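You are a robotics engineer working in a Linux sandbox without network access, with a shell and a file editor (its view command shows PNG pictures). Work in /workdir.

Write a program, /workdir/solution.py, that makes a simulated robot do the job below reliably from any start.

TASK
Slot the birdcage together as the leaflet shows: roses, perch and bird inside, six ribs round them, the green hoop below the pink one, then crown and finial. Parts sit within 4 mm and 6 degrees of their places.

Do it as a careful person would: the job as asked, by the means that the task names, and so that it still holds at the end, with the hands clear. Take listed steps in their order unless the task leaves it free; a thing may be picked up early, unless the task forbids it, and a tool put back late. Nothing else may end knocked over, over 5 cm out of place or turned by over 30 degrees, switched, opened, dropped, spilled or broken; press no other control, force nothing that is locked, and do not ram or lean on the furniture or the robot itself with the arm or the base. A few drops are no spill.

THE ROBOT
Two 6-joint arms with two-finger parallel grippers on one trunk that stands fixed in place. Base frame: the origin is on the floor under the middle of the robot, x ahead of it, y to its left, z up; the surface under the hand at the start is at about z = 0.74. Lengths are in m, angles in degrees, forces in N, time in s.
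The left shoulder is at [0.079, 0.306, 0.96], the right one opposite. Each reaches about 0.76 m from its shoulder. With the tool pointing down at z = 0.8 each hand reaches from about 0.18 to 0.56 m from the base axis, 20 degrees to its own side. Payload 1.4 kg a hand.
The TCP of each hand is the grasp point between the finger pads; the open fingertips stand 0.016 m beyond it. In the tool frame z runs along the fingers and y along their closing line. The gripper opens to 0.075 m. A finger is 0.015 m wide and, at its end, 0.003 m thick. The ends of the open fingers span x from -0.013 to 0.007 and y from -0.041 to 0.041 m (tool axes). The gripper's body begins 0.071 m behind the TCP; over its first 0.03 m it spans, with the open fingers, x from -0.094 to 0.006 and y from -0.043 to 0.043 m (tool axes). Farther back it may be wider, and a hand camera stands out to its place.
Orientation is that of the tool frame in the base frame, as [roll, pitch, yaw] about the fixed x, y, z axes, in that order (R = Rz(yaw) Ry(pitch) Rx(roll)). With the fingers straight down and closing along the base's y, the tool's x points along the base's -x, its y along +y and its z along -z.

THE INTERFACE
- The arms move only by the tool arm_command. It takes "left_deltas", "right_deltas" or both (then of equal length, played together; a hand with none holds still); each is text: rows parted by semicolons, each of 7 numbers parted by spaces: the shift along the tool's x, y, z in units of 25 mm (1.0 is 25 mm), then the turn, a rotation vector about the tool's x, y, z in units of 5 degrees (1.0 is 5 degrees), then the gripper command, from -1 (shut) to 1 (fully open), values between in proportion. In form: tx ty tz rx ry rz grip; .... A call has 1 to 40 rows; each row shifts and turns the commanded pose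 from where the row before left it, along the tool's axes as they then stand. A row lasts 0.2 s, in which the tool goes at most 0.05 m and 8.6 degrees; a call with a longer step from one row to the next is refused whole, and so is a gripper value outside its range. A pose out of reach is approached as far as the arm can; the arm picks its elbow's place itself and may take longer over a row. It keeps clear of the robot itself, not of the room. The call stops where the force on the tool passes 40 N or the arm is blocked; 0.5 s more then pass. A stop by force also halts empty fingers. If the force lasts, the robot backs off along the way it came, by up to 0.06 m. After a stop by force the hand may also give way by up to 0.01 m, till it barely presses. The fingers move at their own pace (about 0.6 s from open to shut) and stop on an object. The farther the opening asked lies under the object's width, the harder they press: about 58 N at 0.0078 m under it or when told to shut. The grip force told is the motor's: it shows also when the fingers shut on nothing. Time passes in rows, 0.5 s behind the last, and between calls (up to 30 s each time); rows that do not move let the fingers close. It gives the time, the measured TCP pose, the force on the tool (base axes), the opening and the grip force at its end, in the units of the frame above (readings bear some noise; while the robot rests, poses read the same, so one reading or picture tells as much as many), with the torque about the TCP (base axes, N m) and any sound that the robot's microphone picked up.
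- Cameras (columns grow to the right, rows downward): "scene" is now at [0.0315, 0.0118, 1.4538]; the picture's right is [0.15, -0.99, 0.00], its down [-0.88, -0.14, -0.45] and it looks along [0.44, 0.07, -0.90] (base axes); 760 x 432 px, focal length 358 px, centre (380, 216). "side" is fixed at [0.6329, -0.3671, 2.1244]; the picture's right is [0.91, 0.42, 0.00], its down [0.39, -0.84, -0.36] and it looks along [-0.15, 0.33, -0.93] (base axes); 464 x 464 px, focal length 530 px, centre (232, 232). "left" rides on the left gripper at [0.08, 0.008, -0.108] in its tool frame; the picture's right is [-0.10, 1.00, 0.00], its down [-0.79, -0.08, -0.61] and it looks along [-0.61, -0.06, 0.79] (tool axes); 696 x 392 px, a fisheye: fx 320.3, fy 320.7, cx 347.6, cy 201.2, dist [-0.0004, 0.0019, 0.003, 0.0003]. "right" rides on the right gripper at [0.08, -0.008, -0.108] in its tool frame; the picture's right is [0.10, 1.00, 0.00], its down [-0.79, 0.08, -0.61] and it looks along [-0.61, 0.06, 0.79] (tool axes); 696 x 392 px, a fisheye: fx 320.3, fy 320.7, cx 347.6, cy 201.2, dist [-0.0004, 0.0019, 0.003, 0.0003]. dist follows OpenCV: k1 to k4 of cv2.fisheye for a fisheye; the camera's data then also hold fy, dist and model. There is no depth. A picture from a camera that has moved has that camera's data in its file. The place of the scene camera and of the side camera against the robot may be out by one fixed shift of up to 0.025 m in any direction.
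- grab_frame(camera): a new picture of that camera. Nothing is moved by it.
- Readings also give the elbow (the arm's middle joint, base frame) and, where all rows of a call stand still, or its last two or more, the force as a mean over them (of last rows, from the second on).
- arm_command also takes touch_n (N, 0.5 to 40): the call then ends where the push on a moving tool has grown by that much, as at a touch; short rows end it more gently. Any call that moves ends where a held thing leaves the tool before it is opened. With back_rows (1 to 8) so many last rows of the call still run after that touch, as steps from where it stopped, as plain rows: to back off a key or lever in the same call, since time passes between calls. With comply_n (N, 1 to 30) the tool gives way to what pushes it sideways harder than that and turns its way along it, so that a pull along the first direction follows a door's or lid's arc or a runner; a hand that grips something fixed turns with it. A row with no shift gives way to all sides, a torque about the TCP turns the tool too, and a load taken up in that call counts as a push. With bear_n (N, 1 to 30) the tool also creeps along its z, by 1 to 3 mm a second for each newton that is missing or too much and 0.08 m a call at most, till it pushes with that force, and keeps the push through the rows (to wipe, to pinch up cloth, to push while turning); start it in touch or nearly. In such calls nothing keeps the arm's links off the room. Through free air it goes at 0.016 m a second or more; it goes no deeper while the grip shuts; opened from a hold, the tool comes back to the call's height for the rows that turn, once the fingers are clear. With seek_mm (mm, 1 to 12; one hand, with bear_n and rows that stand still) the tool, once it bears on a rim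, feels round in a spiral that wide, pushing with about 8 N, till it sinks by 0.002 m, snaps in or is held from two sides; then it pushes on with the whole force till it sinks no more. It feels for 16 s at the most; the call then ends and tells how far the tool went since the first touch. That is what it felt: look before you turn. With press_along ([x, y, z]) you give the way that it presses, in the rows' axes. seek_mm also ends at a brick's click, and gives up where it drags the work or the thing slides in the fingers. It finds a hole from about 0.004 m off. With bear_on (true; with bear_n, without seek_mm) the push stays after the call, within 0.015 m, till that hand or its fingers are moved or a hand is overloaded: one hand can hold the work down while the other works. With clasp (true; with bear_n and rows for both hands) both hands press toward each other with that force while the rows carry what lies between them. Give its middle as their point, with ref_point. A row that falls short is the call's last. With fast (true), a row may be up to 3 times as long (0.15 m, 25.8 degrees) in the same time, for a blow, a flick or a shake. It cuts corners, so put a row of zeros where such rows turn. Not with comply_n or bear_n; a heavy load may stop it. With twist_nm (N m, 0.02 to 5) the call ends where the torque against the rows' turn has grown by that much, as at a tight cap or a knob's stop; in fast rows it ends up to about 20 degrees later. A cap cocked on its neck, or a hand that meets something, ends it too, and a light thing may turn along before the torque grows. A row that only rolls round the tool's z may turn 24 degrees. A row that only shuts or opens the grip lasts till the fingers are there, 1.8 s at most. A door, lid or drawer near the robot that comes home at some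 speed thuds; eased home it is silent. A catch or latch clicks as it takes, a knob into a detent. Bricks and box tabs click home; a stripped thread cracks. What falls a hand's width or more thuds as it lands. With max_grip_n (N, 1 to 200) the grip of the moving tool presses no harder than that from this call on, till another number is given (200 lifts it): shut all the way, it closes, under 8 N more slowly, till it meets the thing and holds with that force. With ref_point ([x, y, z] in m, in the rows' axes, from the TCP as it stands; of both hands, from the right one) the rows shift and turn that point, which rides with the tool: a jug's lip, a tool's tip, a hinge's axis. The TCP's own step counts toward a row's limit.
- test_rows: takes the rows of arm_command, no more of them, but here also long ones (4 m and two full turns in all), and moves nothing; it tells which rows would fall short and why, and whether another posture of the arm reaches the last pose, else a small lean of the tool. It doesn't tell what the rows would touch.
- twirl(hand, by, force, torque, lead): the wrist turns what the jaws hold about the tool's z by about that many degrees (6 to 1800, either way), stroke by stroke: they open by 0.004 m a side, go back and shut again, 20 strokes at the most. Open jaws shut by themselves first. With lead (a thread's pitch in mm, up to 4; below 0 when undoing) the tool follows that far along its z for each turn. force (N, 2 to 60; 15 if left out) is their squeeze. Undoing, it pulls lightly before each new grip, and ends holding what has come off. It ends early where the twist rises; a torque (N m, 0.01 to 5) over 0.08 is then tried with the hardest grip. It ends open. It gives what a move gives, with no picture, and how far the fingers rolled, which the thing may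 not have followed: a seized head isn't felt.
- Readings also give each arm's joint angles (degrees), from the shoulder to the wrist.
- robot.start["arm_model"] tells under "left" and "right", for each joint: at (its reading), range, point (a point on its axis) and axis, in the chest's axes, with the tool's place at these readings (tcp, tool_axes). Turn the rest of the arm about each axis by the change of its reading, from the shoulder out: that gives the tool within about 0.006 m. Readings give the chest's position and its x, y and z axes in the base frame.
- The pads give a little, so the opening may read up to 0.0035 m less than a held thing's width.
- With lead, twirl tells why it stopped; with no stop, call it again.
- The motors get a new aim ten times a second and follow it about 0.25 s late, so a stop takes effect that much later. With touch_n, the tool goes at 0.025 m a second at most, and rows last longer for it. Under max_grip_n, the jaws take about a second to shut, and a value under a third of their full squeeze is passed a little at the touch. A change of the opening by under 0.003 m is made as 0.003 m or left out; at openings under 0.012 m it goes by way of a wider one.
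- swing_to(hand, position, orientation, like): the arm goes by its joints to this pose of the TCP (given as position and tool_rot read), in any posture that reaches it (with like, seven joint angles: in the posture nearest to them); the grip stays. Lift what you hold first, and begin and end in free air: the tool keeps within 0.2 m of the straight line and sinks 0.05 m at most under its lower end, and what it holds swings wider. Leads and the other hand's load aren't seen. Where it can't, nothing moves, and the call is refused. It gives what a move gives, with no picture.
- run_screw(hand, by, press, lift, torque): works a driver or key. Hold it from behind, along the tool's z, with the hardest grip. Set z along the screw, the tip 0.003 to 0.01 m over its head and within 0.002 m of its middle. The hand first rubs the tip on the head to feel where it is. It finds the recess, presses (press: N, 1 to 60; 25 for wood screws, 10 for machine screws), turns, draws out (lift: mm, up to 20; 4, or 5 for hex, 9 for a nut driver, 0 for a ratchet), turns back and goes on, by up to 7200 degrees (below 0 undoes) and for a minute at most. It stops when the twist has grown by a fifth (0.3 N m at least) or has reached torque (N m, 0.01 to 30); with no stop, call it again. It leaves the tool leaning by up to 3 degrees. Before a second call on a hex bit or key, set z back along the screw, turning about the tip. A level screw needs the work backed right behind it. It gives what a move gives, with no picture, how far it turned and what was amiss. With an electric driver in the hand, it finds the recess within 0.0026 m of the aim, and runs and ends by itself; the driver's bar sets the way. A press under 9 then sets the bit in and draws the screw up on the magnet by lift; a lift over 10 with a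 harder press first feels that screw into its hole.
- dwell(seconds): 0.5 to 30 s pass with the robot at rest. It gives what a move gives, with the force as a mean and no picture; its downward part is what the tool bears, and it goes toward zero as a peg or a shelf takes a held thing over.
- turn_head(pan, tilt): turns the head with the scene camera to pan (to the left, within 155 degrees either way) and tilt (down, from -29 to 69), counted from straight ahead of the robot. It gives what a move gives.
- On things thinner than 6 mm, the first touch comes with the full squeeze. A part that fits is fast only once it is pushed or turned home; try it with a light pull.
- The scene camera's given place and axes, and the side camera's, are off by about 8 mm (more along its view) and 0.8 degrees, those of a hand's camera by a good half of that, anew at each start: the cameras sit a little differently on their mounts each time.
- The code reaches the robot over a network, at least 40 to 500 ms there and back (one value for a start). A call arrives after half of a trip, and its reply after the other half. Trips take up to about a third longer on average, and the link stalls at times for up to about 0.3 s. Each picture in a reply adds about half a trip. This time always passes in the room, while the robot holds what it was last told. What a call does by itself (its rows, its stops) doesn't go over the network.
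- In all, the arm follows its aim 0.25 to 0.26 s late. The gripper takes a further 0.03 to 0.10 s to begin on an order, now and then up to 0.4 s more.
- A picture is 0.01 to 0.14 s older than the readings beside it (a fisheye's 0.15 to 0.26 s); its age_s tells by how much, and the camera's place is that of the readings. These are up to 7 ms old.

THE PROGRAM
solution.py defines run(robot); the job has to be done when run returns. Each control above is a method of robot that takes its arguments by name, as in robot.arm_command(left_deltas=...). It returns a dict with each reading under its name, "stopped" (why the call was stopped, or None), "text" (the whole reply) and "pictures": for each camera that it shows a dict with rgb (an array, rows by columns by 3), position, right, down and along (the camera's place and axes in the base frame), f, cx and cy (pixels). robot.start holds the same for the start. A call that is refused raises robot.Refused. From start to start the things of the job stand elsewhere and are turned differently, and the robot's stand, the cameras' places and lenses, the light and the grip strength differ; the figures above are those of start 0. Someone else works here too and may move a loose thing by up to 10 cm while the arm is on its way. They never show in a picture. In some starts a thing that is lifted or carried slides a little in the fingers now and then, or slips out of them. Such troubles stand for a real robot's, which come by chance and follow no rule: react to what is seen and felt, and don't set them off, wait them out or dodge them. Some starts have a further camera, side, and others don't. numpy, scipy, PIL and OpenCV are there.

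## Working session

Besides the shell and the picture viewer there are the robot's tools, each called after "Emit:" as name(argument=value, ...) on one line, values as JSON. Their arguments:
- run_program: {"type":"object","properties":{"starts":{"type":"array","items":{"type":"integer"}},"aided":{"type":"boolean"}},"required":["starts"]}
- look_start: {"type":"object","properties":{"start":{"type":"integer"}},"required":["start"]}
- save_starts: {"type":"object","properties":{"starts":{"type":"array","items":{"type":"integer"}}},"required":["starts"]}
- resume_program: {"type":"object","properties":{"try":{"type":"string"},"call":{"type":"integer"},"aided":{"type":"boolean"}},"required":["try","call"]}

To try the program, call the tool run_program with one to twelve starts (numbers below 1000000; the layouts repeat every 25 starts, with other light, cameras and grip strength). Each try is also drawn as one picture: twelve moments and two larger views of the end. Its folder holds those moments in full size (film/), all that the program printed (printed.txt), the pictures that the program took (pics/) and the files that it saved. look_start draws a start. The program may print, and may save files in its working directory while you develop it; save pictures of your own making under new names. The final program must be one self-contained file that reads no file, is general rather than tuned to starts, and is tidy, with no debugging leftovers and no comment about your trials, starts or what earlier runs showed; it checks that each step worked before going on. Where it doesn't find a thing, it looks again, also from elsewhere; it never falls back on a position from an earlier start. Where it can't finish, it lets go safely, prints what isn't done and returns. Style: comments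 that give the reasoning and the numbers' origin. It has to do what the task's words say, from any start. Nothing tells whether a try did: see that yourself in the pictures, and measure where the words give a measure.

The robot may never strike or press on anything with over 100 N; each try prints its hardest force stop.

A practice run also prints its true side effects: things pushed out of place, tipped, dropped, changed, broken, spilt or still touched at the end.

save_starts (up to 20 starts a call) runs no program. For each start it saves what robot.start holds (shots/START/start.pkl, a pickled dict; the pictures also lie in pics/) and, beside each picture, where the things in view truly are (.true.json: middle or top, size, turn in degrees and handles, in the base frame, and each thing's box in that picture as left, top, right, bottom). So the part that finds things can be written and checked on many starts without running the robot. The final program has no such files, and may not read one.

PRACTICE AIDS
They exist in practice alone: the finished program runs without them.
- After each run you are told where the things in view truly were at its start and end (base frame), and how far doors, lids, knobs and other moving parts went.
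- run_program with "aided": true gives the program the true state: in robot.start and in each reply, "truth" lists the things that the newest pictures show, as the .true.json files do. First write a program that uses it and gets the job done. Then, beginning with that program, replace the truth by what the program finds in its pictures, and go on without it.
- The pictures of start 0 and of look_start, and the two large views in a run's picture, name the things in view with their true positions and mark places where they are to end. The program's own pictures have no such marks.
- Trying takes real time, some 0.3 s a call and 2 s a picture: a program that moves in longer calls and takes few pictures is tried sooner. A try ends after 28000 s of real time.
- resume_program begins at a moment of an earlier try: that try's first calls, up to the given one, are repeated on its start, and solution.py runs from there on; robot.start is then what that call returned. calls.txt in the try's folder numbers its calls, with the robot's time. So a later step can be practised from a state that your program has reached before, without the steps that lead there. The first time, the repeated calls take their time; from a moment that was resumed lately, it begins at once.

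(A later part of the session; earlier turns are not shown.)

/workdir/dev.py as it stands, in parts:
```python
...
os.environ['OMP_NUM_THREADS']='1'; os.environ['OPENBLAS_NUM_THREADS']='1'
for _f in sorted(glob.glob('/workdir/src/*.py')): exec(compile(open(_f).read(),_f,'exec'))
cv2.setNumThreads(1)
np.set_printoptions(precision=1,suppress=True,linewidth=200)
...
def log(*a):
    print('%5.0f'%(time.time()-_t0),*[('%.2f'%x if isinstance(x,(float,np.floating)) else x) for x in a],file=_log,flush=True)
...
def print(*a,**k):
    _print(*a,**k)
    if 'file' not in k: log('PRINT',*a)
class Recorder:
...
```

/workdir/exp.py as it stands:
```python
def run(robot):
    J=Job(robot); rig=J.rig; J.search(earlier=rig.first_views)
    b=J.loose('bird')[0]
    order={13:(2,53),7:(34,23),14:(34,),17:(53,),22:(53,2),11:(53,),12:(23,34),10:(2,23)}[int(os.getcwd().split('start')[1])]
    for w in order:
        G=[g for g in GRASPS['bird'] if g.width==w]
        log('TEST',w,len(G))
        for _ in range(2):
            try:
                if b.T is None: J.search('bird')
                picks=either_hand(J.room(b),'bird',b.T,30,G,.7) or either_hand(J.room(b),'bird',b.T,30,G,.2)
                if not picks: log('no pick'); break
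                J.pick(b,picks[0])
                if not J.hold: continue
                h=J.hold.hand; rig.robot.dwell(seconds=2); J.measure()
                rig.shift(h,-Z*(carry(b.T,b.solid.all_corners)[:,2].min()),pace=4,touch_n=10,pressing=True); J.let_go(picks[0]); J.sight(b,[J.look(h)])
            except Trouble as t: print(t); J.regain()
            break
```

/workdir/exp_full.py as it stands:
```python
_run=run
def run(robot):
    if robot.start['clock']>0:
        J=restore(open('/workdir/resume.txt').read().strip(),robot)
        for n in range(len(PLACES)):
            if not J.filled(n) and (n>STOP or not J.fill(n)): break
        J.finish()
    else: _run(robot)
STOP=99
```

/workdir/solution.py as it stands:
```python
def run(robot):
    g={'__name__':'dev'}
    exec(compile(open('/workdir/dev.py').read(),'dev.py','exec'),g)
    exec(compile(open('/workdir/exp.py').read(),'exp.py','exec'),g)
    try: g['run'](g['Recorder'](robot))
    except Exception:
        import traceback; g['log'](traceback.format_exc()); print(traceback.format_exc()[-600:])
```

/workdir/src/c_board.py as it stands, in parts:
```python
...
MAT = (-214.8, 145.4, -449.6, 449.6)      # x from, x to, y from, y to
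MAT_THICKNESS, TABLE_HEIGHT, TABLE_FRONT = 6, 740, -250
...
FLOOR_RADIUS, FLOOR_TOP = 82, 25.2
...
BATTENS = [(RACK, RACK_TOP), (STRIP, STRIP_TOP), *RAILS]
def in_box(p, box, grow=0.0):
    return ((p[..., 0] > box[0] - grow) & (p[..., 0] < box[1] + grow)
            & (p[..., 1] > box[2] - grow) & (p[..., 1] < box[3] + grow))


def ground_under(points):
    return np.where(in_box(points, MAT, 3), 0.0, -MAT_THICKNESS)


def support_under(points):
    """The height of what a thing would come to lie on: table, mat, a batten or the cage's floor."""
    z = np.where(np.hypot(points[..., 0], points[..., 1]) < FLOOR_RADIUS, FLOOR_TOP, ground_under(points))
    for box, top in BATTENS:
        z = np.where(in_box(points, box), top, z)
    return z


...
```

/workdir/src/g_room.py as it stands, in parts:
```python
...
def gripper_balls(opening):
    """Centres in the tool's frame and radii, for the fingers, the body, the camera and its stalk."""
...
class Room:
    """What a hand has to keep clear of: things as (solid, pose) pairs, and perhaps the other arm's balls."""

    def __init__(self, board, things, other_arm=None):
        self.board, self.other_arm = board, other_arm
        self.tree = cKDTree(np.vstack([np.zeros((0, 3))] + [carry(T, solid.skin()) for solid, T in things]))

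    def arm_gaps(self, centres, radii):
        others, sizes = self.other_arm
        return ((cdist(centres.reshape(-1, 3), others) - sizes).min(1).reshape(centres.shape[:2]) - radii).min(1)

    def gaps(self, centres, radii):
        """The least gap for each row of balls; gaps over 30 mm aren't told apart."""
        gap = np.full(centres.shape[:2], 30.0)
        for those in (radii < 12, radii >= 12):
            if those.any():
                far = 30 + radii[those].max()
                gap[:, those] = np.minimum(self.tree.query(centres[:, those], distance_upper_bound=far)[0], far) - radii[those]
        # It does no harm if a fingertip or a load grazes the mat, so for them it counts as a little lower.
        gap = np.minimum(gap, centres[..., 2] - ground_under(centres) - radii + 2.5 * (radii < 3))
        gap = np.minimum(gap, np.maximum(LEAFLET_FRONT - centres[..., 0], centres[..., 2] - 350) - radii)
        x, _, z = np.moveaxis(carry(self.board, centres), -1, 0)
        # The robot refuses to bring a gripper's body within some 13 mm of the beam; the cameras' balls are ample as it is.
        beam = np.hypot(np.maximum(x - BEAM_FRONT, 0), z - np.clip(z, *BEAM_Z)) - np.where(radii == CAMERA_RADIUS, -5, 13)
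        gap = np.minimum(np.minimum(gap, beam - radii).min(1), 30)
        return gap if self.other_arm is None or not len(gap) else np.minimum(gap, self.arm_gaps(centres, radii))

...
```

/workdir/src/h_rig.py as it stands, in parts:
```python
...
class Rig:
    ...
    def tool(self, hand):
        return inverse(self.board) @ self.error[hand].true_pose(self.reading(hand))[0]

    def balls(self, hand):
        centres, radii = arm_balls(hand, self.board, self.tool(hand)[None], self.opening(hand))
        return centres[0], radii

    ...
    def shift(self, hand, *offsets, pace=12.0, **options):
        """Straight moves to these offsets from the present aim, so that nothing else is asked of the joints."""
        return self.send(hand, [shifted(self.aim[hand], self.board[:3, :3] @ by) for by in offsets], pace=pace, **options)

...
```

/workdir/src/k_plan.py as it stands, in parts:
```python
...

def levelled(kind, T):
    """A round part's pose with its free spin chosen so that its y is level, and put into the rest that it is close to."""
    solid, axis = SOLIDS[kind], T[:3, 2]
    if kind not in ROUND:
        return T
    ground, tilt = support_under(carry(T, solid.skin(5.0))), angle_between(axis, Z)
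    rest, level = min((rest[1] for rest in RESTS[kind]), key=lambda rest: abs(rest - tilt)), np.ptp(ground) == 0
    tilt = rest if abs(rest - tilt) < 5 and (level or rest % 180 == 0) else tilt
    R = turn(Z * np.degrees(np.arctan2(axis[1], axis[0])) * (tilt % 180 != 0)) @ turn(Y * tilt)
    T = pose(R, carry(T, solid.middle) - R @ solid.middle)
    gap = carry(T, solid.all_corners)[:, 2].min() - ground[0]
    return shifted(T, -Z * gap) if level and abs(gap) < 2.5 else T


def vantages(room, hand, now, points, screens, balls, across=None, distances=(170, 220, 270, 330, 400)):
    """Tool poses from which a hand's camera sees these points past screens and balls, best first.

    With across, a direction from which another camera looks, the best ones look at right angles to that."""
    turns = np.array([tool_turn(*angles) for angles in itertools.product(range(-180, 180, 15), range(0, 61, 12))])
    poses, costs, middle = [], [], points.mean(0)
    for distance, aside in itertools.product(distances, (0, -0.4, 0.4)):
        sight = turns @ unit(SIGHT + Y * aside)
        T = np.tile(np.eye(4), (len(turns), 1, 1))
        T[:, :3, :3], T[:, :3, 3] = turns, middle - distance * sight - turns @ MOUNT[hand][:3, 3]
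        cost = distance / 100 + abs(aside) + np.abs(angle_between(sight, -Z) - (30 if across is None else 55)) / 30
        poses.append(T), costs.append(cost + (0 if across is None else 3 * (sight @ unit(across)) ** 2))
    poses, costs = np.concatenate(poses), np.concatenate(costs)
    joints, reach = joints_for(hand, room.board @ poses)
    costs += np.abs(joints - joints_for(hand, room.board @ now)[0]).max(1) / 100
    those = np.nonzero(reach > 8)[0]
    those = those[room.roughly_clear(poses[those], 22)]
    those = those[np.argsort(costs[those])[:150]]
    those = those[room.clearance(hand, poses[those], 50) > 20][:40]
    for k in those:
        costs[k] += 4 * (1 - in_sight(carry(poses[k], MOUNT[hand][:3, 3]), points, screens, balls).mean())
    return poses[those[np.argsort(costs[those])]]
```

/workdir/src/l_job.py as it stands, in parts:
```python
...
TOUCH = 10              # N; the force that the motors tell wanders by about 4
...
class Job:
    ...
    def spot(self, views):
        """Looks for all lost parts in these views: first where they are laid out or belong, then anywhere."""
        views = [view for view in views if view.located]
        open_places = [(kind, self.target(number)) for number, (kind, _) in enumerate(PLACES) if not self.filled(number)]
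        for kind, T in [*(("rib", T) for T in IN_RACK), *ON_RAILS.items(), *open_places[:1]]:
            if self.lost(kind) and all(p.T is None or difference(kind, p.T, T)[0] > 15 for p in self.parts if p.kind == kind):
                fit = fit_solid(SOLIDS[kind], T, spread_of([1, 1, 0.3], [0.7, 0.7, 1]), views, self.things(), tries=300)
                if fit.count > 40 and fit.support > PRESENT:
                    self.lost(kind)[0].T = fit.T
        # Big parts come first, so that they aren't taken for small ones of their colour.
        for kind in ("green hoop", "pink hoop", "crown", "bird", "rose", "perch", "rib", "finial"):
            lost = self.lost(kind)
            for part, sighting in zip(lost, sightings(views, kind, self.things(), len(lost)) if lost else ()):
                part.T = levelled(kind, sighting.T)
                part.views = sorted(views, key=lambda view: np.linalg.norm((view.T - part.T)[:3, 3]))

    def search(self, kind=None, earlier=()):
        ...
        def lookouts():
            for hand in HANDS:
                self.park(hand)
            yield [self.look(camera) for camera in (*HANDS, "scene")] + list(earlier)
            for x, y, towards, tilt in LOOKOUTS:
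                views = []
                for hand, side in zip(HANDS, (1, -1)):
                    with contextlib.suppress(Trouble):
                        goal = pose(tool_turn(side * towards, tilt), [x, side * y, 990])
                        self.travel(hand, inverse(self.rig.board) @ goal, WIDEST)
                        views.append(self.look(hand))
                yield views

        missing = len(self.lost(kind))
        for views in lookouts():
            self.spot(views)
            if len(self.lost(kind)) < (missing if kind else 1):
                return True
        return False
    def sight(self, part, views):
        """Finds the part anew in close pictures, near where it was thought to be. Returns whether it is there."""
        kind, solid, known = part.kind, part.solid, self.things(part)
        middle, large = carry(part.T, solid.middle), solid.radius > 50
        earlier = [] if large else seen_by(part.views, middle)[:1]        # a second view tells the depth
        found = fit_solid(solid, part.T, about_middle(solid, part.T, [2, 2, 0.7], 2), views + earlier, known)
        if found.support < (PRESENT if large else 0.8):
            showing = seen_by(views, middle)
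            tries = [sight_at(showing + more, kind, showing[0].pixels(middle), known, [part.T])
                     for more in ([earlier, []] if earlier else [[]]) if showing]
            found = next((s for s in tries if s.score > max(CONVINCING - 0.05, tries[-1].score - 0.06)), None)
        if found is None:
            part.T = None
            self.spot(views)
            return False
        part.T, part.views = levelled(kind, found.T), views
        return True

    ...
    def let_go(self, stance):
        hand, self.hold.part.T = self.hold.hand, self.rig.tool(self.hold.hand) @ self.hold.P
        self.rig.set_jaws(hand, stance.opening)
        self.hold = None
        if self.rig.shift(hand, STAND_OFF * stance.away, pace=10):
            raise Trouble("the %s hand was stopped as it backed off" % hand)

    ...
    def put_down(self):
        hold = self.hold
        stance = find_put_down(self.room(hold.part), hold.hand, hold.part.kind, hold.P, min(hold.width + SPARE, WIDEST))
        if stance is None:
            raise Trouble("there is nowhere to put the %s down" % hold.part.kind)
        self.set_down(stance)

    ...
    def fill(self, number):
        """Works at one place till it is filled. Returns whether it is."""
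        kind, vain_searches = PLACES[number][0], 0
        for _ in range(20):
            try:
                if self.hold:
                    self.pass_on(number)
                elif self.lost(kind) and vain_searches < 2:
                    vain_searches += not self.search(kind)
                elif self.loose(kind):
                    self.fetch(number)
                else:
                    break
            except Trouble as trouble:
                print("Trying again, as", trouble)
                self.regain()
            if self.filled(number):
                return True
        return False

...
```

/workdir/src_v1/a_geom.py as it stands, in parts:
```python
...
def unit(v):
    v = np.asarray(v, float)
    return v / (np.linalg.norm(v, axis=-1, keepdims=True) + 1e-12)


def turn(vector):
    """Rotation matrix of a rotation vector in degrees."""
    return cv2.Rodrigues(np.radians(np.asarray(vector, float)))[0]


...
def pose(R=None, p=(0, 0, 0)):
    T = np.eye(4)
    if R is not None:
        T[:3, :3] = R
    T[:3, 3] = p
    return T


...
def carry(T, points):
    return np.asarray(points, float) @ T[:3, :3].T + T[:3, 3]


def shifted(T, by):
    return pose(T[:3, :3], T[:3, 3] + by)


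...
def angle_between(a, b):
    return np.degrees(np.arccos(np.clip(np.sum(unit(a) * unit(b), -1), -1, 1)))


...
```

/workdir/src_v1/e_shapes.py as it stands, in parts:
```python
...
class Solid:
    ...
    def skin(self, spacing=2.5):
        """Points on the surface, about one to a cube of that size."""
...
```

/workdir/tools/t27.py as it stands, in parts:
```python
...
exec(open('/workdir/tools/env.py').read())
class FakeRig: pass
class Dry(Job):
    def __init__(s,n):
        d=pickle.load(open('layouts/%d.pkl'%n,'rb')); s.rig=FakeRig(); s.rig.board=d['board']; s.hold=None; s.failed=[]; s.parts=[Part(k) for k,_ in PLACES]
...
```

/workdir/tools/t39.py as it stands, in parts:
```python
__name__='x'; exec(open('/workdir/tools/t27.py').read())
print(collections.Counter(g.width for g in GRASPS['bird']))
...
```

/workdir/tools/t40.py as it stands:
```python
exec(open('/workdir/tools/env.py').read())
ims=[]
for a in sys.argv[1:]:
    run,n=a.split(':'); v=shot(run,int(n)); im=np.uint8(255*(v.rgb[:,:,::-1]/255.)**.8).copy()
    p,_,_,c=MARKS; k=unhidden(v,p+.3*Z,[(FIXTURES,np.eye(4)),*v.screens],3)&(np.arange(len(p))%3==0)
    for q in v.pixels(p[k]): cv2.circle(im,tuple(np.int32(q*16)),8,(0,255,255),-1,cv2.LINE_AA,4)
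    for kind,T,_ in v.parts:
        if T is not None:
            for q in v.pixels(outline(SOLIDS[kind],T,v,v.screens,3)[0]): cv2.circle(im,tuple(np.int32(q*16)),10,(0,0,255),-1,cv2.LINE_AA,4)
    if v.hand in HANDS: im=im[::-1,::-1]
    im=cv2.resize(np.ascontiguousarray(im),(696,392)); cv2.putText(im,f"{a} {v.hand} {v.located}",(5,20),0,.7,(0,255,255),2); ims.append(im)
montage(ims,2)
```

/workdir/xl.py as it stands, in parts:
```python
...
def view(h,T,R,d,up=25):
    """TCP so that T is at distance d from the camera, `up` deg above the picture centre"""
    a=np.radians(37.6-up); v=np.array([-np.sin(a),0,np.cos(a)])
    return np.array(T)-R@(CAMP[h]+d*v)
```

```bash
cd /workdir; head -5 runs/011_start4/calls.txt | cut -c1-300; ls runs/011_start4 | grep -v -E "shot|state" ; ls runs/011_start4/pics | head -5; python - <<'E'
p='src/c_board.py'; s=open(p).read()
s=s.replace('''def ground_under(points):
    return np.where(in_box(points, MAT, 3), 0.0, -MAT_THICKNESS)


def support_under(points):
    """The height of what a thing would come to lie on: table, mat, a batten or the cage's floor."""
    z = np.where(np.hypot(points[..., 0], points[..., 1]) < FLOOR_RADIUS, FLOOR_TOP, ground_under(points))
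    for box, top in BATTENS:
        z = np.where(in_box(points, box), top, z)
    return z
''','''def ground_under(points, grow=2.0):
    return np.where(in_box(points, MAT, grow), 0.0, -MAT_THICKNESS)


def support_under(points, grow=0.0):
    """The height of what a thing would come to lie on: table, mat, a batten or the cage's floor."""
    z = np.where(np.hypot(points[..., 0], points[..., 1]) < FLOOR_RADIUS + grow, FLOOR_TOP, ground_under(points, grow))
    for box, top in BATTENS:
        z = np.where(in_box(points, box, grow), top, z)
    return z
''')
open(p,'w').write(s)
p='src/k_plan.py'; s=open(p).read()
a=s.index('def levelled'); b=s.index('def vantages')
s=s[:a]+'''def at_rest(kind, T, eye):
    """A fitted pose of a loose part, set right by what is known of how things lie. eye is where it was seen from."""
    solid, axis = SOLIDS[kind], T[:3, 2]
    if kind in ROUND:
        # Its spin is free, and is chosen so that its y is level. A tilt that is close to a rest is that rest.
        tilt, level = angle_between(axis, Z), np.ptp(support_under(carry(T, solid.skin(5.0)))) == 0
        rest = min((rest[1] for rest in RESTS[kind]), key=lambda rest: abs(rest - tilt))
        tilt = rest if abs(rest - tilt) < 5 and (level or rest % 180 == 0) else tilt
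        R = turn(Z * np.degrees(np.arctan2(axis[1], axis[0])) * (tilt % 180 != 0)) @ turn(Y * tilt)
        T = pose(R, carry(T, solid.middle) - R @ solid.middle)
    if kind in PEG_DEPTH and axis[2] > 0.97 and T[2, 3] - support_under(T[:3, 3]) < 4:
        return T                                                                # its peg is in a hole
    # A picture tells the distance least well, so the part slides along the line of sight till it just touches.
    points = carry(T, np.vstack([solid.skin(), solid.all_corners]))
    sunk, afloat = ((points[:, 2] - support_under(points, grow)).min() for grow in (-2.5, 2.5))
    sight = unit(eye - T[:3, 3])
    return shifted(T, -(sunk if -8 < sunk < 0 else afloat if 0 < afloat < 3 else 0) * sight / max(sight[2], 0.5))


'''+s[b:]
open(p,'w').write(s)
p='src/l_job.py'; s=open(p).read()
s=s.replace('''                part.T = levelled(kind, sighting.T)
                part.views = sorted(views, key=lambda view: np.linalg.norm((view.T - part.T)[:3, 3]))
''','''                part.views = sorted(views, key=lambda view: np.linalg.norm((view.T - sighting.T)[:3, 3]))
                part.T = at_rest(kind, sighting.T, part.views[0].T[:3, 3])
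''')
s=s.replace("part.T, part.views = levelled(kind, found.T), views","part.T, part.views = at_rest(kind, found.T, views[0].T[:3, 3]), views")
s=s.replace('''            except Trouble as trouble:
                print("Trying again, as", trouble)
''','''            except (Trouble, self.rig.robot.Refused, np.linalg.LinAlgError) as trouble:
                print("Trying again, as", trouble)
''')
s=s.replace('''        with contextlib.suppress(Trouble):
            if self.hold:
                self.put_down()
        for hand in HANDS:
''','''        with contextlib.suppress(Trouble):
            if self.hold:
                self.put_down()
        if self.hold:
            # There is no planned spot for it, so it is lowered till it touches and left there.
            hand = self.hold.hand
            self.rig.shift(hand, -Z * self.hold.part.T[2, 3], pace=5, touch_n=TOUCH / 2, pressing=True)
            with contextlib.suppress(Trouble):
                self.let_go(Stance(0, hand, None, None, min(self.hold.width + SPARE, WIDEST), -self.rig.tool(hand)[:3, 2]))
        for hand in HANDS:
''')
open(p,'w').write(s)
p='tools/t27.py'; s=open(p).read()
s=s.replace("class FakeRig: pass","class FakeRig:\n    class robot: Refused=KeyError\ndef levelled(k,T): return at_rest(k,T,T[:3,3]+Z*100)")
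open(p,'w').write(s)
E
grep -n levelled src/*.py; cp exp_full.py exp.py; export OMP_NUM_THREADS=1 OPENBLAS_NUM_THREADS=1; (timeout 550 python tools/t27.py 14 11 > /tmp/a.txt 2>&1 & timeout 550 python tools/t27.py 17 23 > /tmp/b.txt 2>&1; wait); cat /tmp/a.txt /tmp/b.txt | cut -c1-330
```

```text
1 15.4 s arm_command
2 18.4 s arm_command
3 18.6 s grab_frame
4 19.8 s grab_frame
5 20.8 s grab_frame
calls.pkl
calls.txt
film
film.png
log.txt
pics
printed.txt
solution.py
000_left.json
000_left.png
000_right.json
000_right.png
000_scene.json
14 rose: PICK r r w27 @[-2,0,16] 40/75/r-6 o45 c1.2 -> in 40/-30/r-6 o45 c1.7  16s 
14 rose: PICK r l w27 @[-2,0,16] 50/0/r-8 o45 c1.3 -> in 50/-15/r-8 o45 c1.7  12s 
14 rose: PICK r l w27 @[-2,0,16] 50/-135/r-8 o45 c1.4 -> in 50/-45/r-8 o45 c1.8  10s 
14 perch: PICK p r w16 @[-4,0,46] 3/169/r1 o34 c2.3 -> down [-70.  97.   9.] 3/-41/r1  PICK p r w16 @[-1,0,45] 23/-41/r4 o34 c1.5 -> in 60/60/r-9 o34 c1.1  64s 
14 bird: PICK b r w34 @[-3,5,8] 2/-100/r0 o52 c5.5 -> meet 10.1 75/100/r-5 l w53 @[0,-2,21] 66/-103/r-8 o71 c4.7 -> in 46/12/r-7 o71 c1.5  12s 
14 rib: PICK r l w12 @[2,1,60] 60/-90/r9 o30 c2.0 -> meet 5.4 75/-100/r0 r w4 @[1,0,96] 15/19/r1 o22 c1.5 -> in 75/30/r-10 o22 c1.3  7s 
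14 rib: PICK r l w12 @[2,-10,60] 60/-90/r9 o30 c2.3 -> meet 8.6 55/-80/r0 r w4 @[-8,0,121] 49/5/r6 o22 c3.0 -> in 30/-30/r-5 o22 c1.7  6s 
14 rib: PICK r r w4 @[1,0,70] 45/0/r-7 o22 c1.1 -> in 45/90/r-7 o22 c1.1  6s 
14 rib: PICK r r w4 @[-3,0,95] 45/0/r-7 o22 c1.1 -> in 45/30/r-7 o22 c1.0  5s 
14 rib: PICK r l w4 @[-1,0,70] 60/0/r-9 o22 c1.0 -> in 60/-30/r-9 o22 c1.0  7s 
14 rib: PICK r l w4 @[1,0,70] 45/0/r-7 o22 c0.9 -> in 45/-90/r-7 o22 c1.1  4s 
14 green : PICK g r w14 @[-96,0,8] 35/0/r-6 o32 c2.5 -> in 35/0/r-6 o32 c2.0  1s 
14 pink h: PICK p r w14 @[-89,0,5] 35/0/r-6 o32 c2.2 -> in 35/0/r-6 o32 c1.0  1s 
14 crown: PICK c r w55 @[0,0,10] 26/119/r4 o73 c2.3 -> in 20/90/r3 o73 c3.4  2s 
14 finial: PICK f l w16 @[-1,0,13] 50/-60/r-8 o34 c1.2 -> in 50/-60/r-8 o34 c2.0  3s 
11 rose: PICK r r w27 @[-2,0,16] 50/60/r-8 o45 c1.3 -> in 50/60/r-8 o45 c1.7  12s 
11 rose: PICK r l w27 @[1,0,18] 9/155/r2 o45 c1.6 -> down [-106. -104.    5.] 9/35/r2  PICK r r w27 @[-2,0,15] 1/-145/r0 o45 c1.6 -> in 60/30/r-9 o45 c1.7  43s 
11 rose: PICK r l w27 @[2,0,17] 19/-178/r3 o45 c1.7 -> down [-106. -104.    5.] 19/32/r3  PICK r l w27 @[-2,0,15] 1/-148/r0 o45 c1.7 -> in 60/-60/r-9 o45 c1.7  43s 
11 perch: PICK p l w14 @[4,0,25] 1/-7/r0 o32 c2.5 -> down [ -92. -119.    9.] 1/-67/r0  PICK p r w16 @[-4,0,47] 21/-67/r4 o34 c2.4 -> in 70/45/r-9 o34 c1.4  74s 
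11 bird: PICK b l w53 @[0,5,23] 14/-158/r2 o71 c4.6 -> meet 6.7 55/-120/r0 r w22 @[1,0,14] 59/-5/r6 o40 c1.7 -> in 30/110/r-5 o40 c1.7  14s 
11 rib: PICK r l w4 @[-3,0,95] 45/0/r-7 o22 c1.1 -> meet 8.3 75/-80/r-10 r w4 @[-36,0,148] 45/100/r-7 o22 c3.7 -> in 75/30/r-10 o22 c0.9  7s 
11 rib: PICK r l w4 @[-32,0,151] 15/0/r-3 o22 c2.5 -> meet 8.1 75/-80/r0 r w14 @[1,-9,73] 4/17/r0 o32 c3.6 -> in 75/60/r-10 o32 c1.1  5s 
11 rib: PICK r r w4 @[-1,0,70] 60/0/r-9 o22 c1.0 -> in 60/90/r-9 o22 c1.0  4s 
11 rib: PICK r l w4 @[1,0,70] 45/0/r-7 o22 c1.1 -> in 45/30/r-7 o22 c1.1  5s 
11 rib: PICK r l w4 @[1,0,70] 45/0/r-7 o22 c1.2 -> in 45/-30/r-7 o22 c1.1  5s 
11 rib: PICK r l w4 @[1,0,70] 45/0/r-7 o22 c1.0 -> in 45/-90/r-7 o22 c1.1  3s 
11 green : PICK g l w14 @[-95,0,5] 40/0/r-6 o32 c2.2 -> in 40/0/r-6 o32 c1.7  1s 
11 pink h: PICK p r w14 @[-89,0,5] 30/0/r-5 o32 c2.4 -> in 30/0/r-5 o32 c1.2  1s 
11 crown: PICK c l w55 @[-3,0,12] 30/-90/r-5 o73 c2.8 -> in 30/-30/r-5 o73 c1.4  2s 
11 finial: PICK f l w16 @[-2,0,14] 40/-105/r-6 o34 c1.1 -> in 40/-30/r-6 o34 c2.0  2s 
17 rose: PICK r r w27 @[-2,0,16] 40/60/r-6 o45 c1.2 -> in 40/-30/r-6 o45 c1.7  17s 
17 rose: PICK r l w27 @[-2,0,16] 40/-120/r-6 o45 c1.3 -> in 40/-45/r-6 o45 c1.7  15s 
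17 rose: PICK r r w27 @[-2,0,16] 50/135/r-8 o45 c1.6 -> in 50/60/r-8 o45 c1.7  12s 
17 perch: PICK p l w14 @[-3,0,21] 29/-3/r-5 o32 c3.1 -> down [-109.  -82.    9.] 29/-63/r-5  PICK p r w16 @[-4,0,47] 21/117/r4 o34 c2.4 -> in 70/45/r-9 o34 c1.3  65s 
17 bird: PICK b l w53 @[1,2,17] 45/-9/r-7 o63 c7.4 -> meet 6.7 75/-60/r0 r w22 @[1,0,14] 65/94/r9 o40 c2.3 -> in 30/110/r-5 o40 c2.3  12s 
17 rib: PICK r l w4 @[-1,0,70] 60/0/r-9 o22 c1.2 -> meet 6.7 75/-80/r-8 r w4 @[-34,0,144] 42/54/r-5 o22 c3.4 -> in 45/30/r-7 o22 c0.9  7s 
17 rib: PICK r l w4 @[-32,0,151] 15/0/r-3 o22 c2.7 -> meet 8.0 75/-80/r0 r w14 @[1,-9,73] 4/17/r0 o32 c3.6 -> in 75/60/r-10 o32 c1.1  5s 
17 rib: PICK r r w4 @[-1,0,70] 60/0/r-9 o22 c1.0 -> in 60/90/r-9 o22 c1.1  5s 
17 rib: PICK r r w4 @[1,0,45] 60/0/r-9 o22 c1.1 -> in 60/30/r-9 o22 c1.0  5s 
17 rib: PICK r l w4 @[-1,0,70] 60/0/r-9 o22 c1.1 -> in 60/-30/r-9 o22 c1.0  6s 
17 rib: PICK r l w4 @[1,0,70] 45/0/r-7 o22 c0.9 -> in 45/-90/r-7 o22 c1.1  3s 
17 green : PICK g r w14 @[-95,0,4] 45/0/r-7 o32 c2.5 -> in 45/0/r-7 o32 c1.0  1s 
17 pink h: PICK p r w14 @[-89,0,5] 35/0/r-6 o32 c2.2 -> in 35/0/r-6 o32 c1.0  1s 
17 crown: PICK c r w55 @[-3,0,12] 30/90/r-5 o73 c2.9 -> in 30/30/r-5 o73 c1.4  2s 
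17 finial: PICK f l w16 @[-1,0,13] 50/-60/r-8 o34 c1.1 -> in 50/-75/r-8 o34 c2.0  2s 
23 rose: PICK r l w27 @[-2,0,16] 30/-75/r-5 o45 c1.4 -> in 30/15/r-5 o45 c1.8  17s 
23 rose: PICK r r w27 @[-2,0,16] 40/90/r-6 o45 c1.8 -> in 40/-30/r-6 o45 c1.7  18s 
23 rose: PICK r l w27 @[-1,0,18] 10/180/r2 o45 c1.3 -> in 10/45/r2 o45 c2.3  12s 
23 perch: PICK p l w14 @[4,0,26] 11/-28/r-2 o32 c2.7 -> down [ -89. -117.    9.] 11/-58/r-2  PICK p r w16 @[-4,0,47] 21/-58/r4 o34 c2.4 -> in 70/45/r-9 o34 c1.4  77s 
23 bird: PICK b r w23 @[9,5,19] 14/178/r1 o41 c5.8 -> in 82/97/r-5 o41 c8.4 (90 off) PICK b r w22 @[0,0,14] 45/20/r-7 o40 c1.5 -> in 45/110/r-7 o40 c1.5  16s 
23 rib: PICK r l w4 @[-3,0,95] 45/0/r-7 o22 c1.1 -> meet 8.3 75/-80/r-10 r w4 @[-36,0,148] 45/100/r-7 o22 c3.7 -> in 75/30/r-10 o22 c0.9  7s 
23 rib: PICK r l w4 @[-32,0,151] 15/0/r-3 o22 c2.5 -> meet 8.1 75/-80/r0 r w14 @[1,-9,73] 4/17/r0 o32 c3.6 -> in 75/60/r-10 o32 c1.1  5s 
23 rib: PICK r r w4 @[-1,0,70] 60/0/r-9 o22 c1.0 -> in 60/90/r-9 o22 c1.0  4s 
23 rib: PICK r l w4 @[1,0,70] 45/0/r-7 o22 c1.1 -> in 45/30/r-7 o22 c1.1  6s 
23 rib: PICK r l w4 @[1,0,70] 45/0/r-7 o22 c1.2 -> in 45/-30/r-7 o22 c1.1  3s 
23 rib: PICK r l w4 @[1,0,70] 45/0/r-7 o22 c1.0 -> in 45/-90/r-7 o22 c1.1  3s 
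23 green : PICK g l w14 @[-96,0,4] 50/0/r-8 o32 c2.4 -> in 50/0/r-8 o32 c1.3  1s 
23 pink h: PICK p r w14 @[-89,0,5] 30/0/r-5 o32 c2.4 -> in 30/0/r-5 o32 c1.2  1s 
23 crown: PICK c l w55 @[-4,0,11] 40/-105/r-6 o73 c3.1 -> in 40/-30/r-6 o73 c1.3  2s 
23 finial: PICK f r w16 @[-1,0,13] 50/135/r-8 o34 c1.4 -> in 50/0/r-8 o34 c2.0  3s 
```

```bash
cd /workdir; export OMP_NUM_THREADS=1 OPENBLAS_NUM_THREADS=1; python -m cProfile -o /tmp/p.out tools/t27.py kinds=rose,perch,rib 14 | cut -c1-200; python -c "
import pstats; pstats.Stats('/tmp/p.out').sort_stats('tottime').print_stats(12)" | tail -18 | cut -c1-150; python -c "
exec(open('tools/env.py').read()); c,r=gripper_balls(30); print(len(r),(r<12).sum(),len(FIXTURES.skin()),{k:(len(s.skin()),len(GRASPS[k])) for k,s in SOLIDS.items()})"
```

```text
14 rose: PICK r r w27 @[-2,0,16] 40/75/r-6 o45 c1.2 -> in 40/-30/r-6 o45 c1.7  13s 
14 rose: PICK r l w27 @[-2,0,16] 50/0/r-8 o45 c1.3 -> in 50/-15/r-8 o45 c1.7  11s 
14 rose: PICK r l w27 @[-2,0,16] 50/-135/r-8 o45 c1.4 -> in 50/-45/r-8 o45 c1.8  11s 
14 perch: PICK p r w16 @[-4,0,46] 3/169/r1 o34 c2.3 -> down [-70.  97.   9.] 3/-41/r1  PICK p r w16 @[-1,0,45] 23/-41/r4 o34 c1.5 -> in 60/60/r-9 o34 c1.1  55s 
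14 rib: PICK r l w12 @[2,1,60] 60/-90/r9 o30 c2.0 -> meet 5.4 75/-100/r0 r w4 @[1,0,96] 15/19/r1 o22 c1.5 -> in 75/30/r-10 o22 c1.3  6s 
14 rib: PICK r l w12 @[2,-10,60] 60/-90/r9 o30 c2.3 -> meet 8.6 55/-80/r0 r w4 @[-8,0,121] 49/5/r6 o22 c3.0 -> in 30/-30/r-5 o22 c1.7  5s 
14 rib: PICK r r w4 @[1,0,70] 45/0/r-7 o22 c1.1 -> in 45/90/r-7 o22 c1.1  4s 
14 rib: PICK r r w4 @[-3,0,95] 45/0/r-7 o22 c1.1 -> in 45/30/r-7 o22 c1.0  3s 
14 rib: PICK r l w4 @[-1,0,70] 60/0/r-9 o22 c1.0 -> in 60/-30/r-9 o22 c1.0  5s 
14 rib: PICK r l w4 @[1,0,70] 45/0/r-7 o22 c0.9 -> in 45/-90/r-7 o22 c1.1  3s 
   Ordered by: internal time
   List reduced from 2374 to 12 due to restriction <12>

   ncalls  tottime  percall  cumtime  percall filename:lineno(function)
     2412  101.948    0.042  103.552    0.043 /workdir/src/g_room.py:61(gaps)
        8    5.287    0.661    6.928    0.866 /workdir/src/i_grasps.py:62(without_clashes)
     4599    1.443    0.000    2.405    0.001 /workdir/src/d_arm.py:27(joints_for)
       50    1.227    0.025    1.227    0.025 {method 'argsort' of 'numpy.ndarray' objects}
    20759    0.870    0.000    0.895    0.000 /workdir/src/a_geom.py:47(carry)
    80951    0.862    0.000    0.862    0.000 {method 'reduce' of 'numpy.ufunc' objects}
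     4024    0.697    0.000    0.697    0.000 {built-in method scipy.spatial._distance_pybind.cdist_euclidean}
      164    0.642    0.004  104.780    0.639 /workdir/src/i_grasps.py:141(stances)
       46    0.577    0.013    1.589    0.035 /workdir/src/g_room.py:53(__init__)
    32394    0.569    0.000    0.746    0.000 /workdir/src/d_arm.py:18(about)
     3363    0.495    0.000    1.381    0.000 /workdir/src/k_plan.py:37(gap_between_grippers)
     4576    0.382    0.000    0.409    0.000 /workdir/src/g_room.py:30(place_all)


179 157 25882 {'rose': (390, 72), 'perch': (575, 144), 'bird': (701, 641), 'rib': (1260, 528), 'green hoop': (2781, 194), 'pink hoop': (2557, 190), 'crown': (1285, 72), 'finial': (284, 72)}
```

```bash
cd /workdir; python - <<'E'
p='src/g_room.py'; s=open(p).read()
s=s.replace('''        self.tree = cKDTree(np.vstack([np.zeros((0, 3))] + [carry(T, solid.skin()) for solid, T in things]))
''','''        self.tree = cKDTree(np.vstack([np.zeros((0, 3))] + [carry(T, solid.skin()) for solid, T in things]))
        self.field = np.zeros(self.CUBES, np.float32)         # distances from the cubes' middles, filled in as needed

    def _distance(self, points):
        return np.minimum(self.tree.query(points, distance_upper_bound=80)[0], 80)

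    def _rough_distance(self, points):
        cubes = np.clip(((points - self.CORNER) / self.CUBE).astype(int), 0, np.array(self.CUBES) - 1)
        index = np.ravel_multi_index(np.moveaxis(cubes, -1, 0), self.CUBES)
        new = np.unique(index[self.field.flat[index] == 0])
        self.field.flat[new] = self._distance((np.transpose(np.unravel_index(new, self.CUBES)) + 0.5) * self.CUBE + self.CORNER)
        return self.field.flat[index]
''')
s=s.replace('''other arm's balls."""

''','''other arm's balls."""

    CUBE, CUBES, CORNER = 5, (140, 280, 70), np.array([-400, -700, -30])

''')
a=s.index("        gap = np.full(centres.shape[:2], 30.0)"); b=s.index("        # It does no harm if a fingertip")
s=s[:a]+'''        # A raster tells which balls may be the nearest of their row, and only those are measured exactly.
        gap = self._rough_distance(centres) - radii
        near = gap < np.minimum(gap.min(1, keepdims=True), 25) + self.CUBE
        gap[near] = self._distance(centres[near]) - radii[np.nonzero(near)[1]]
'''+s[b:]
open(p,'w').write(s)
E
export OMP_NUM_THREADS=1 OPENBLAS_NUM_THREADS=1; python -m cProfile -o /tmp/p.out tools/t27.py kinds=rose,perch,rib 14 | cut -c1-200; python -c "
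import pstats; pstats.Stats('/tmp/p.out').sort_stats('tottime').print_stats(12)" | tail -18 | cut -c1-150
```

```text
14 rose: PICK r r w27 @[-2,0,16] 40/75/r-6 o45 c1.2 -> in 40/-30/r-6 o45 c1.7  5s 
14 rose: PICK r l w27 @[-2,0,16] 50/0/r-8 o45 c1.3 -> in 50/-15/r-8 o45 c1.7  3s 
14 rose: PICK r l w27 @[-2,0,16] 50/-135/r-8 o45 c1.4 -> in 50/-45/r-8 o45 c1.8  2s 
14 perch: PICK p r w16 @[-4,0,46] 3/169/r1 o34 c2.3 -> down [-70.  97.   9.] 3/-41/r1  PICK p r w16 @[-1,0,45] 23/-41/r4 o34 c1.5 -> in 60/60/r-9 o34 c1.1  14s 
14 rib: PICK r l w12 @[2,1,60] 60/-90/r9 o30 c2.0 -> meet 5.4 75/-100/r0 r w4 @[1,0,96] 15/19/r1 o22 c1.5 -> in 75/30/r-10 o22 c1.3  5s 
14 rib: PICK r l w12 @[2,-10,60] 60/-90/r9 o30 c2.3 -> meet 8.6 55/-80/r0 r w4 @[-8,0,121] 49/5/r6 o22 c3.0 -> in 30/-30/r-5 o22 c1.7  3s 
14 rib: PICK r r w4 @[1,0,70] 45/0/r-7 o22 c1.1 -> in 45/90/r-7 o22 c1.1  1s 
14 rib: PICK r r w4 @[-3,0,95] 45/0/r-7 o22 c1.1 -> in 45/30/r-7 o22 c1.0  1s 
14 rib: PICK r l w4 @[-1,0,70] 60/0/r-9 o22 c1.0 -> in 60/-30/r-9 o22 c1.0  2s 
14 rib: PICK r l w4 @[1,0,70] 45/0/r-7 o22 c0.9 -> in 45/-90/r-7 o22 c1.1  1s 
   Ordered by: internal time
   List reduced from 2378 to 12 due to restriction <12>

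   ncalls  tottime  percall  cumtime  percall filename:lineno(function)
     4824   21.208    0.004   21.680    0.004 /workdir/src/g_room.py:60(_distance)
        8    5.200    0.650    6.784    0.848 /workdir/src/i_grasps.py:62(without_clashes)
     4599    1.508    0.000    2.519    0.001 /workdir/src/d_arm.py:27(joints_for)
     2412    1.250    0.001   21.495    0.009 /workdir/src/g_room.py:63(_rough_distance)
       50    1.179    0.024    1.179    0.024 {method 'argsort' of 'numpy.ndarray' objects}
     4025    1.031    0.000    1.031    0.000 {built-in method scipy.spatial._distance_pybind.cdist_euclidean}
     2412    1.026    0.000   25.977    0.011 /workdir/src/g_room.py:74(gaps)
    20760    0.927    0.000    0.953    0.000 /workdir/src/a_geom.py:47(carry)
    74133    0.874    0.000    0.874    0.000 {method 'reduce' of 'numpy.ufunc' objects}
     3364    0.707    0.000    2.028    0.001 /workdir/src/k_plan.py:37(gap_between_grippers)
      164    0.678    0.004   26.928    0.164 /workdir/src/i_grasps.py:141(stances)
    32394    0.605    0.000    0.792    0.000 /workdir/src/d_arm.py:18(about)
```

```bash
cd /workdir; python - <<'E'
p='src/g_room.py'; s=open(p).read()
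s=s.replace('''    def _distance(self, points):
        return np.minimum(self.tree.query(points, distance_upper_bound=80)[0], 80)
''','''    def _distance(self, points, slack=0.0):
        return np.minimum(self.tree.query(points, eps=slack, distance_upper_bound=85)[0], 85)
''')
s=s.replace('''        self.field.flat[new] = self._distance((np.transpose(np.unravel_index(new, self.CUBES)) + 0.5) * self.CUBE + self.CORNER)
''','''        middles = (np.transpose(np.unravel_index(new, self.CUBES)) + 0.5) * self.CUBE + self.CORNER
        self.field.flat[new] = self._distance(middles, 0.15)
''')
s=s.replace("for solid, T in things]))\n","for solid, T in things]),\n                            leafsize=32, balanced_tree=False, compact_nodes=False)\n")
open(p,'w').write(s)
E
export OMP_NUM_THREADS=1 OPENBLAS_NUM_THREADS=1; python -m cProfile -o /tmp/p.out tools/t27.py kinds=rose,perch 14 | cut -c1-200; python -c "
import pstats; pstats.Stats('/tmp/p.out').sort_stats('tottime').print_stats(4)" | tail -8 | cut -c1-150
cat > build.py <<'E'
"""build.py [dev]: solution.py = the src files in order; with dev, the recorder is appended."""
import glob,sys
text=''.join(open(f).read().rstrip('\n')+'\n\n\n' for f in sorted(glob.glob('/workdir/src/*.py'))).rstrip('\n')+'\n'
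if 'dev' in sys.argv:
    dev=open('/workdir/dev.py').read(); dev=dev[dev.index('cv2.setNumThreads'):]
    text='import os\nos.environ["OMP_NUM_THREADS"]="1"; os.environ["OPENBLAS_NUM_THREADS"]="1"\n'+text+'\n\nimport pickle,time,sys,traceback\n'+dev+'\n'+open('/workdir/exp.py').read()+'''
_inner=run
def run(robot):
    try: _inner(Recorder(robot))
    except Exception:
        log(traceback.format_exc()); raise
'''
open('/workdir/solution.py','w').write(text); compile(text,'solution.py','exec'); print(text.count('\n'),'lines')
E
python build.py dev
```

```text
14 rose: PICK r r w27 @[-2,0,16] 40/75/r-6 o45 c1.2 -> in 40/-30/r-6 o45 c1.7  2s 
14 rose: PICK r l w27 @[-2,0,16] 50/0/r-8 o45 c1.3 -> in 50/-15/r-8 o45 c1.7  1s 
14 rose: PICK r l w27 @[-2,0,16] 50/-135/r-8 o45 c1.4 -> in 50/-45/r-8 o45 c1.8  1s 
14 perch: PICK p r w16 @[-4,0,46] 3/169/r1 o34 c2.3 -> down [-70.  97.   9.] 3/-41/r1  PICK p r w16 @[-1,0,45] 23/-41/r4 o34 c1.5 -> in 60/60/r-9 o34 c1.1  9s 

   ncalls  tottime  percall  cumtime  percall filename:lineno(function)
        8    3.488    0.436    4.464    0.558 /workdir/src/i_grasps.py:62(without_clashes)
     2596    2.033    0.001    2.315    0.001 /workdir/src/g_room.py:61(_distance)
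     1298    0.876    0.001    2.840    0.002 /workdir/src/g_room.py:64(_rough_distance)
       23    0.846    0.037    0.846    0.037 {method 'argsort' of 'numpy.ndarray' objects}


2336 lines
```

```bash
cd /workdir
rm -rf /tmp/dry; mkdir /tmp/dry; cp -r src tools layouts /tmp/dry/; sed -i 's#/workdir/src#/tmp/dry/src#' /tmp/dry/tools/env.py; sed -i 's#/workdir/tools/env#/tmp/dry/tools/env#' /tmp/dry/tools/t27.py; cd /tmp/dry; (OMP_NUM_THREADS=1 OPENBLAS_NUM_THREADS=1 nohup nice python tools/t27.py 0 1 2 3 4 5 6 7 8 9 10 12 13 15 16 18 19 20 21 22 24 > /tmp/dry.txt 2>&1 &)
```

```text
(no output)
```

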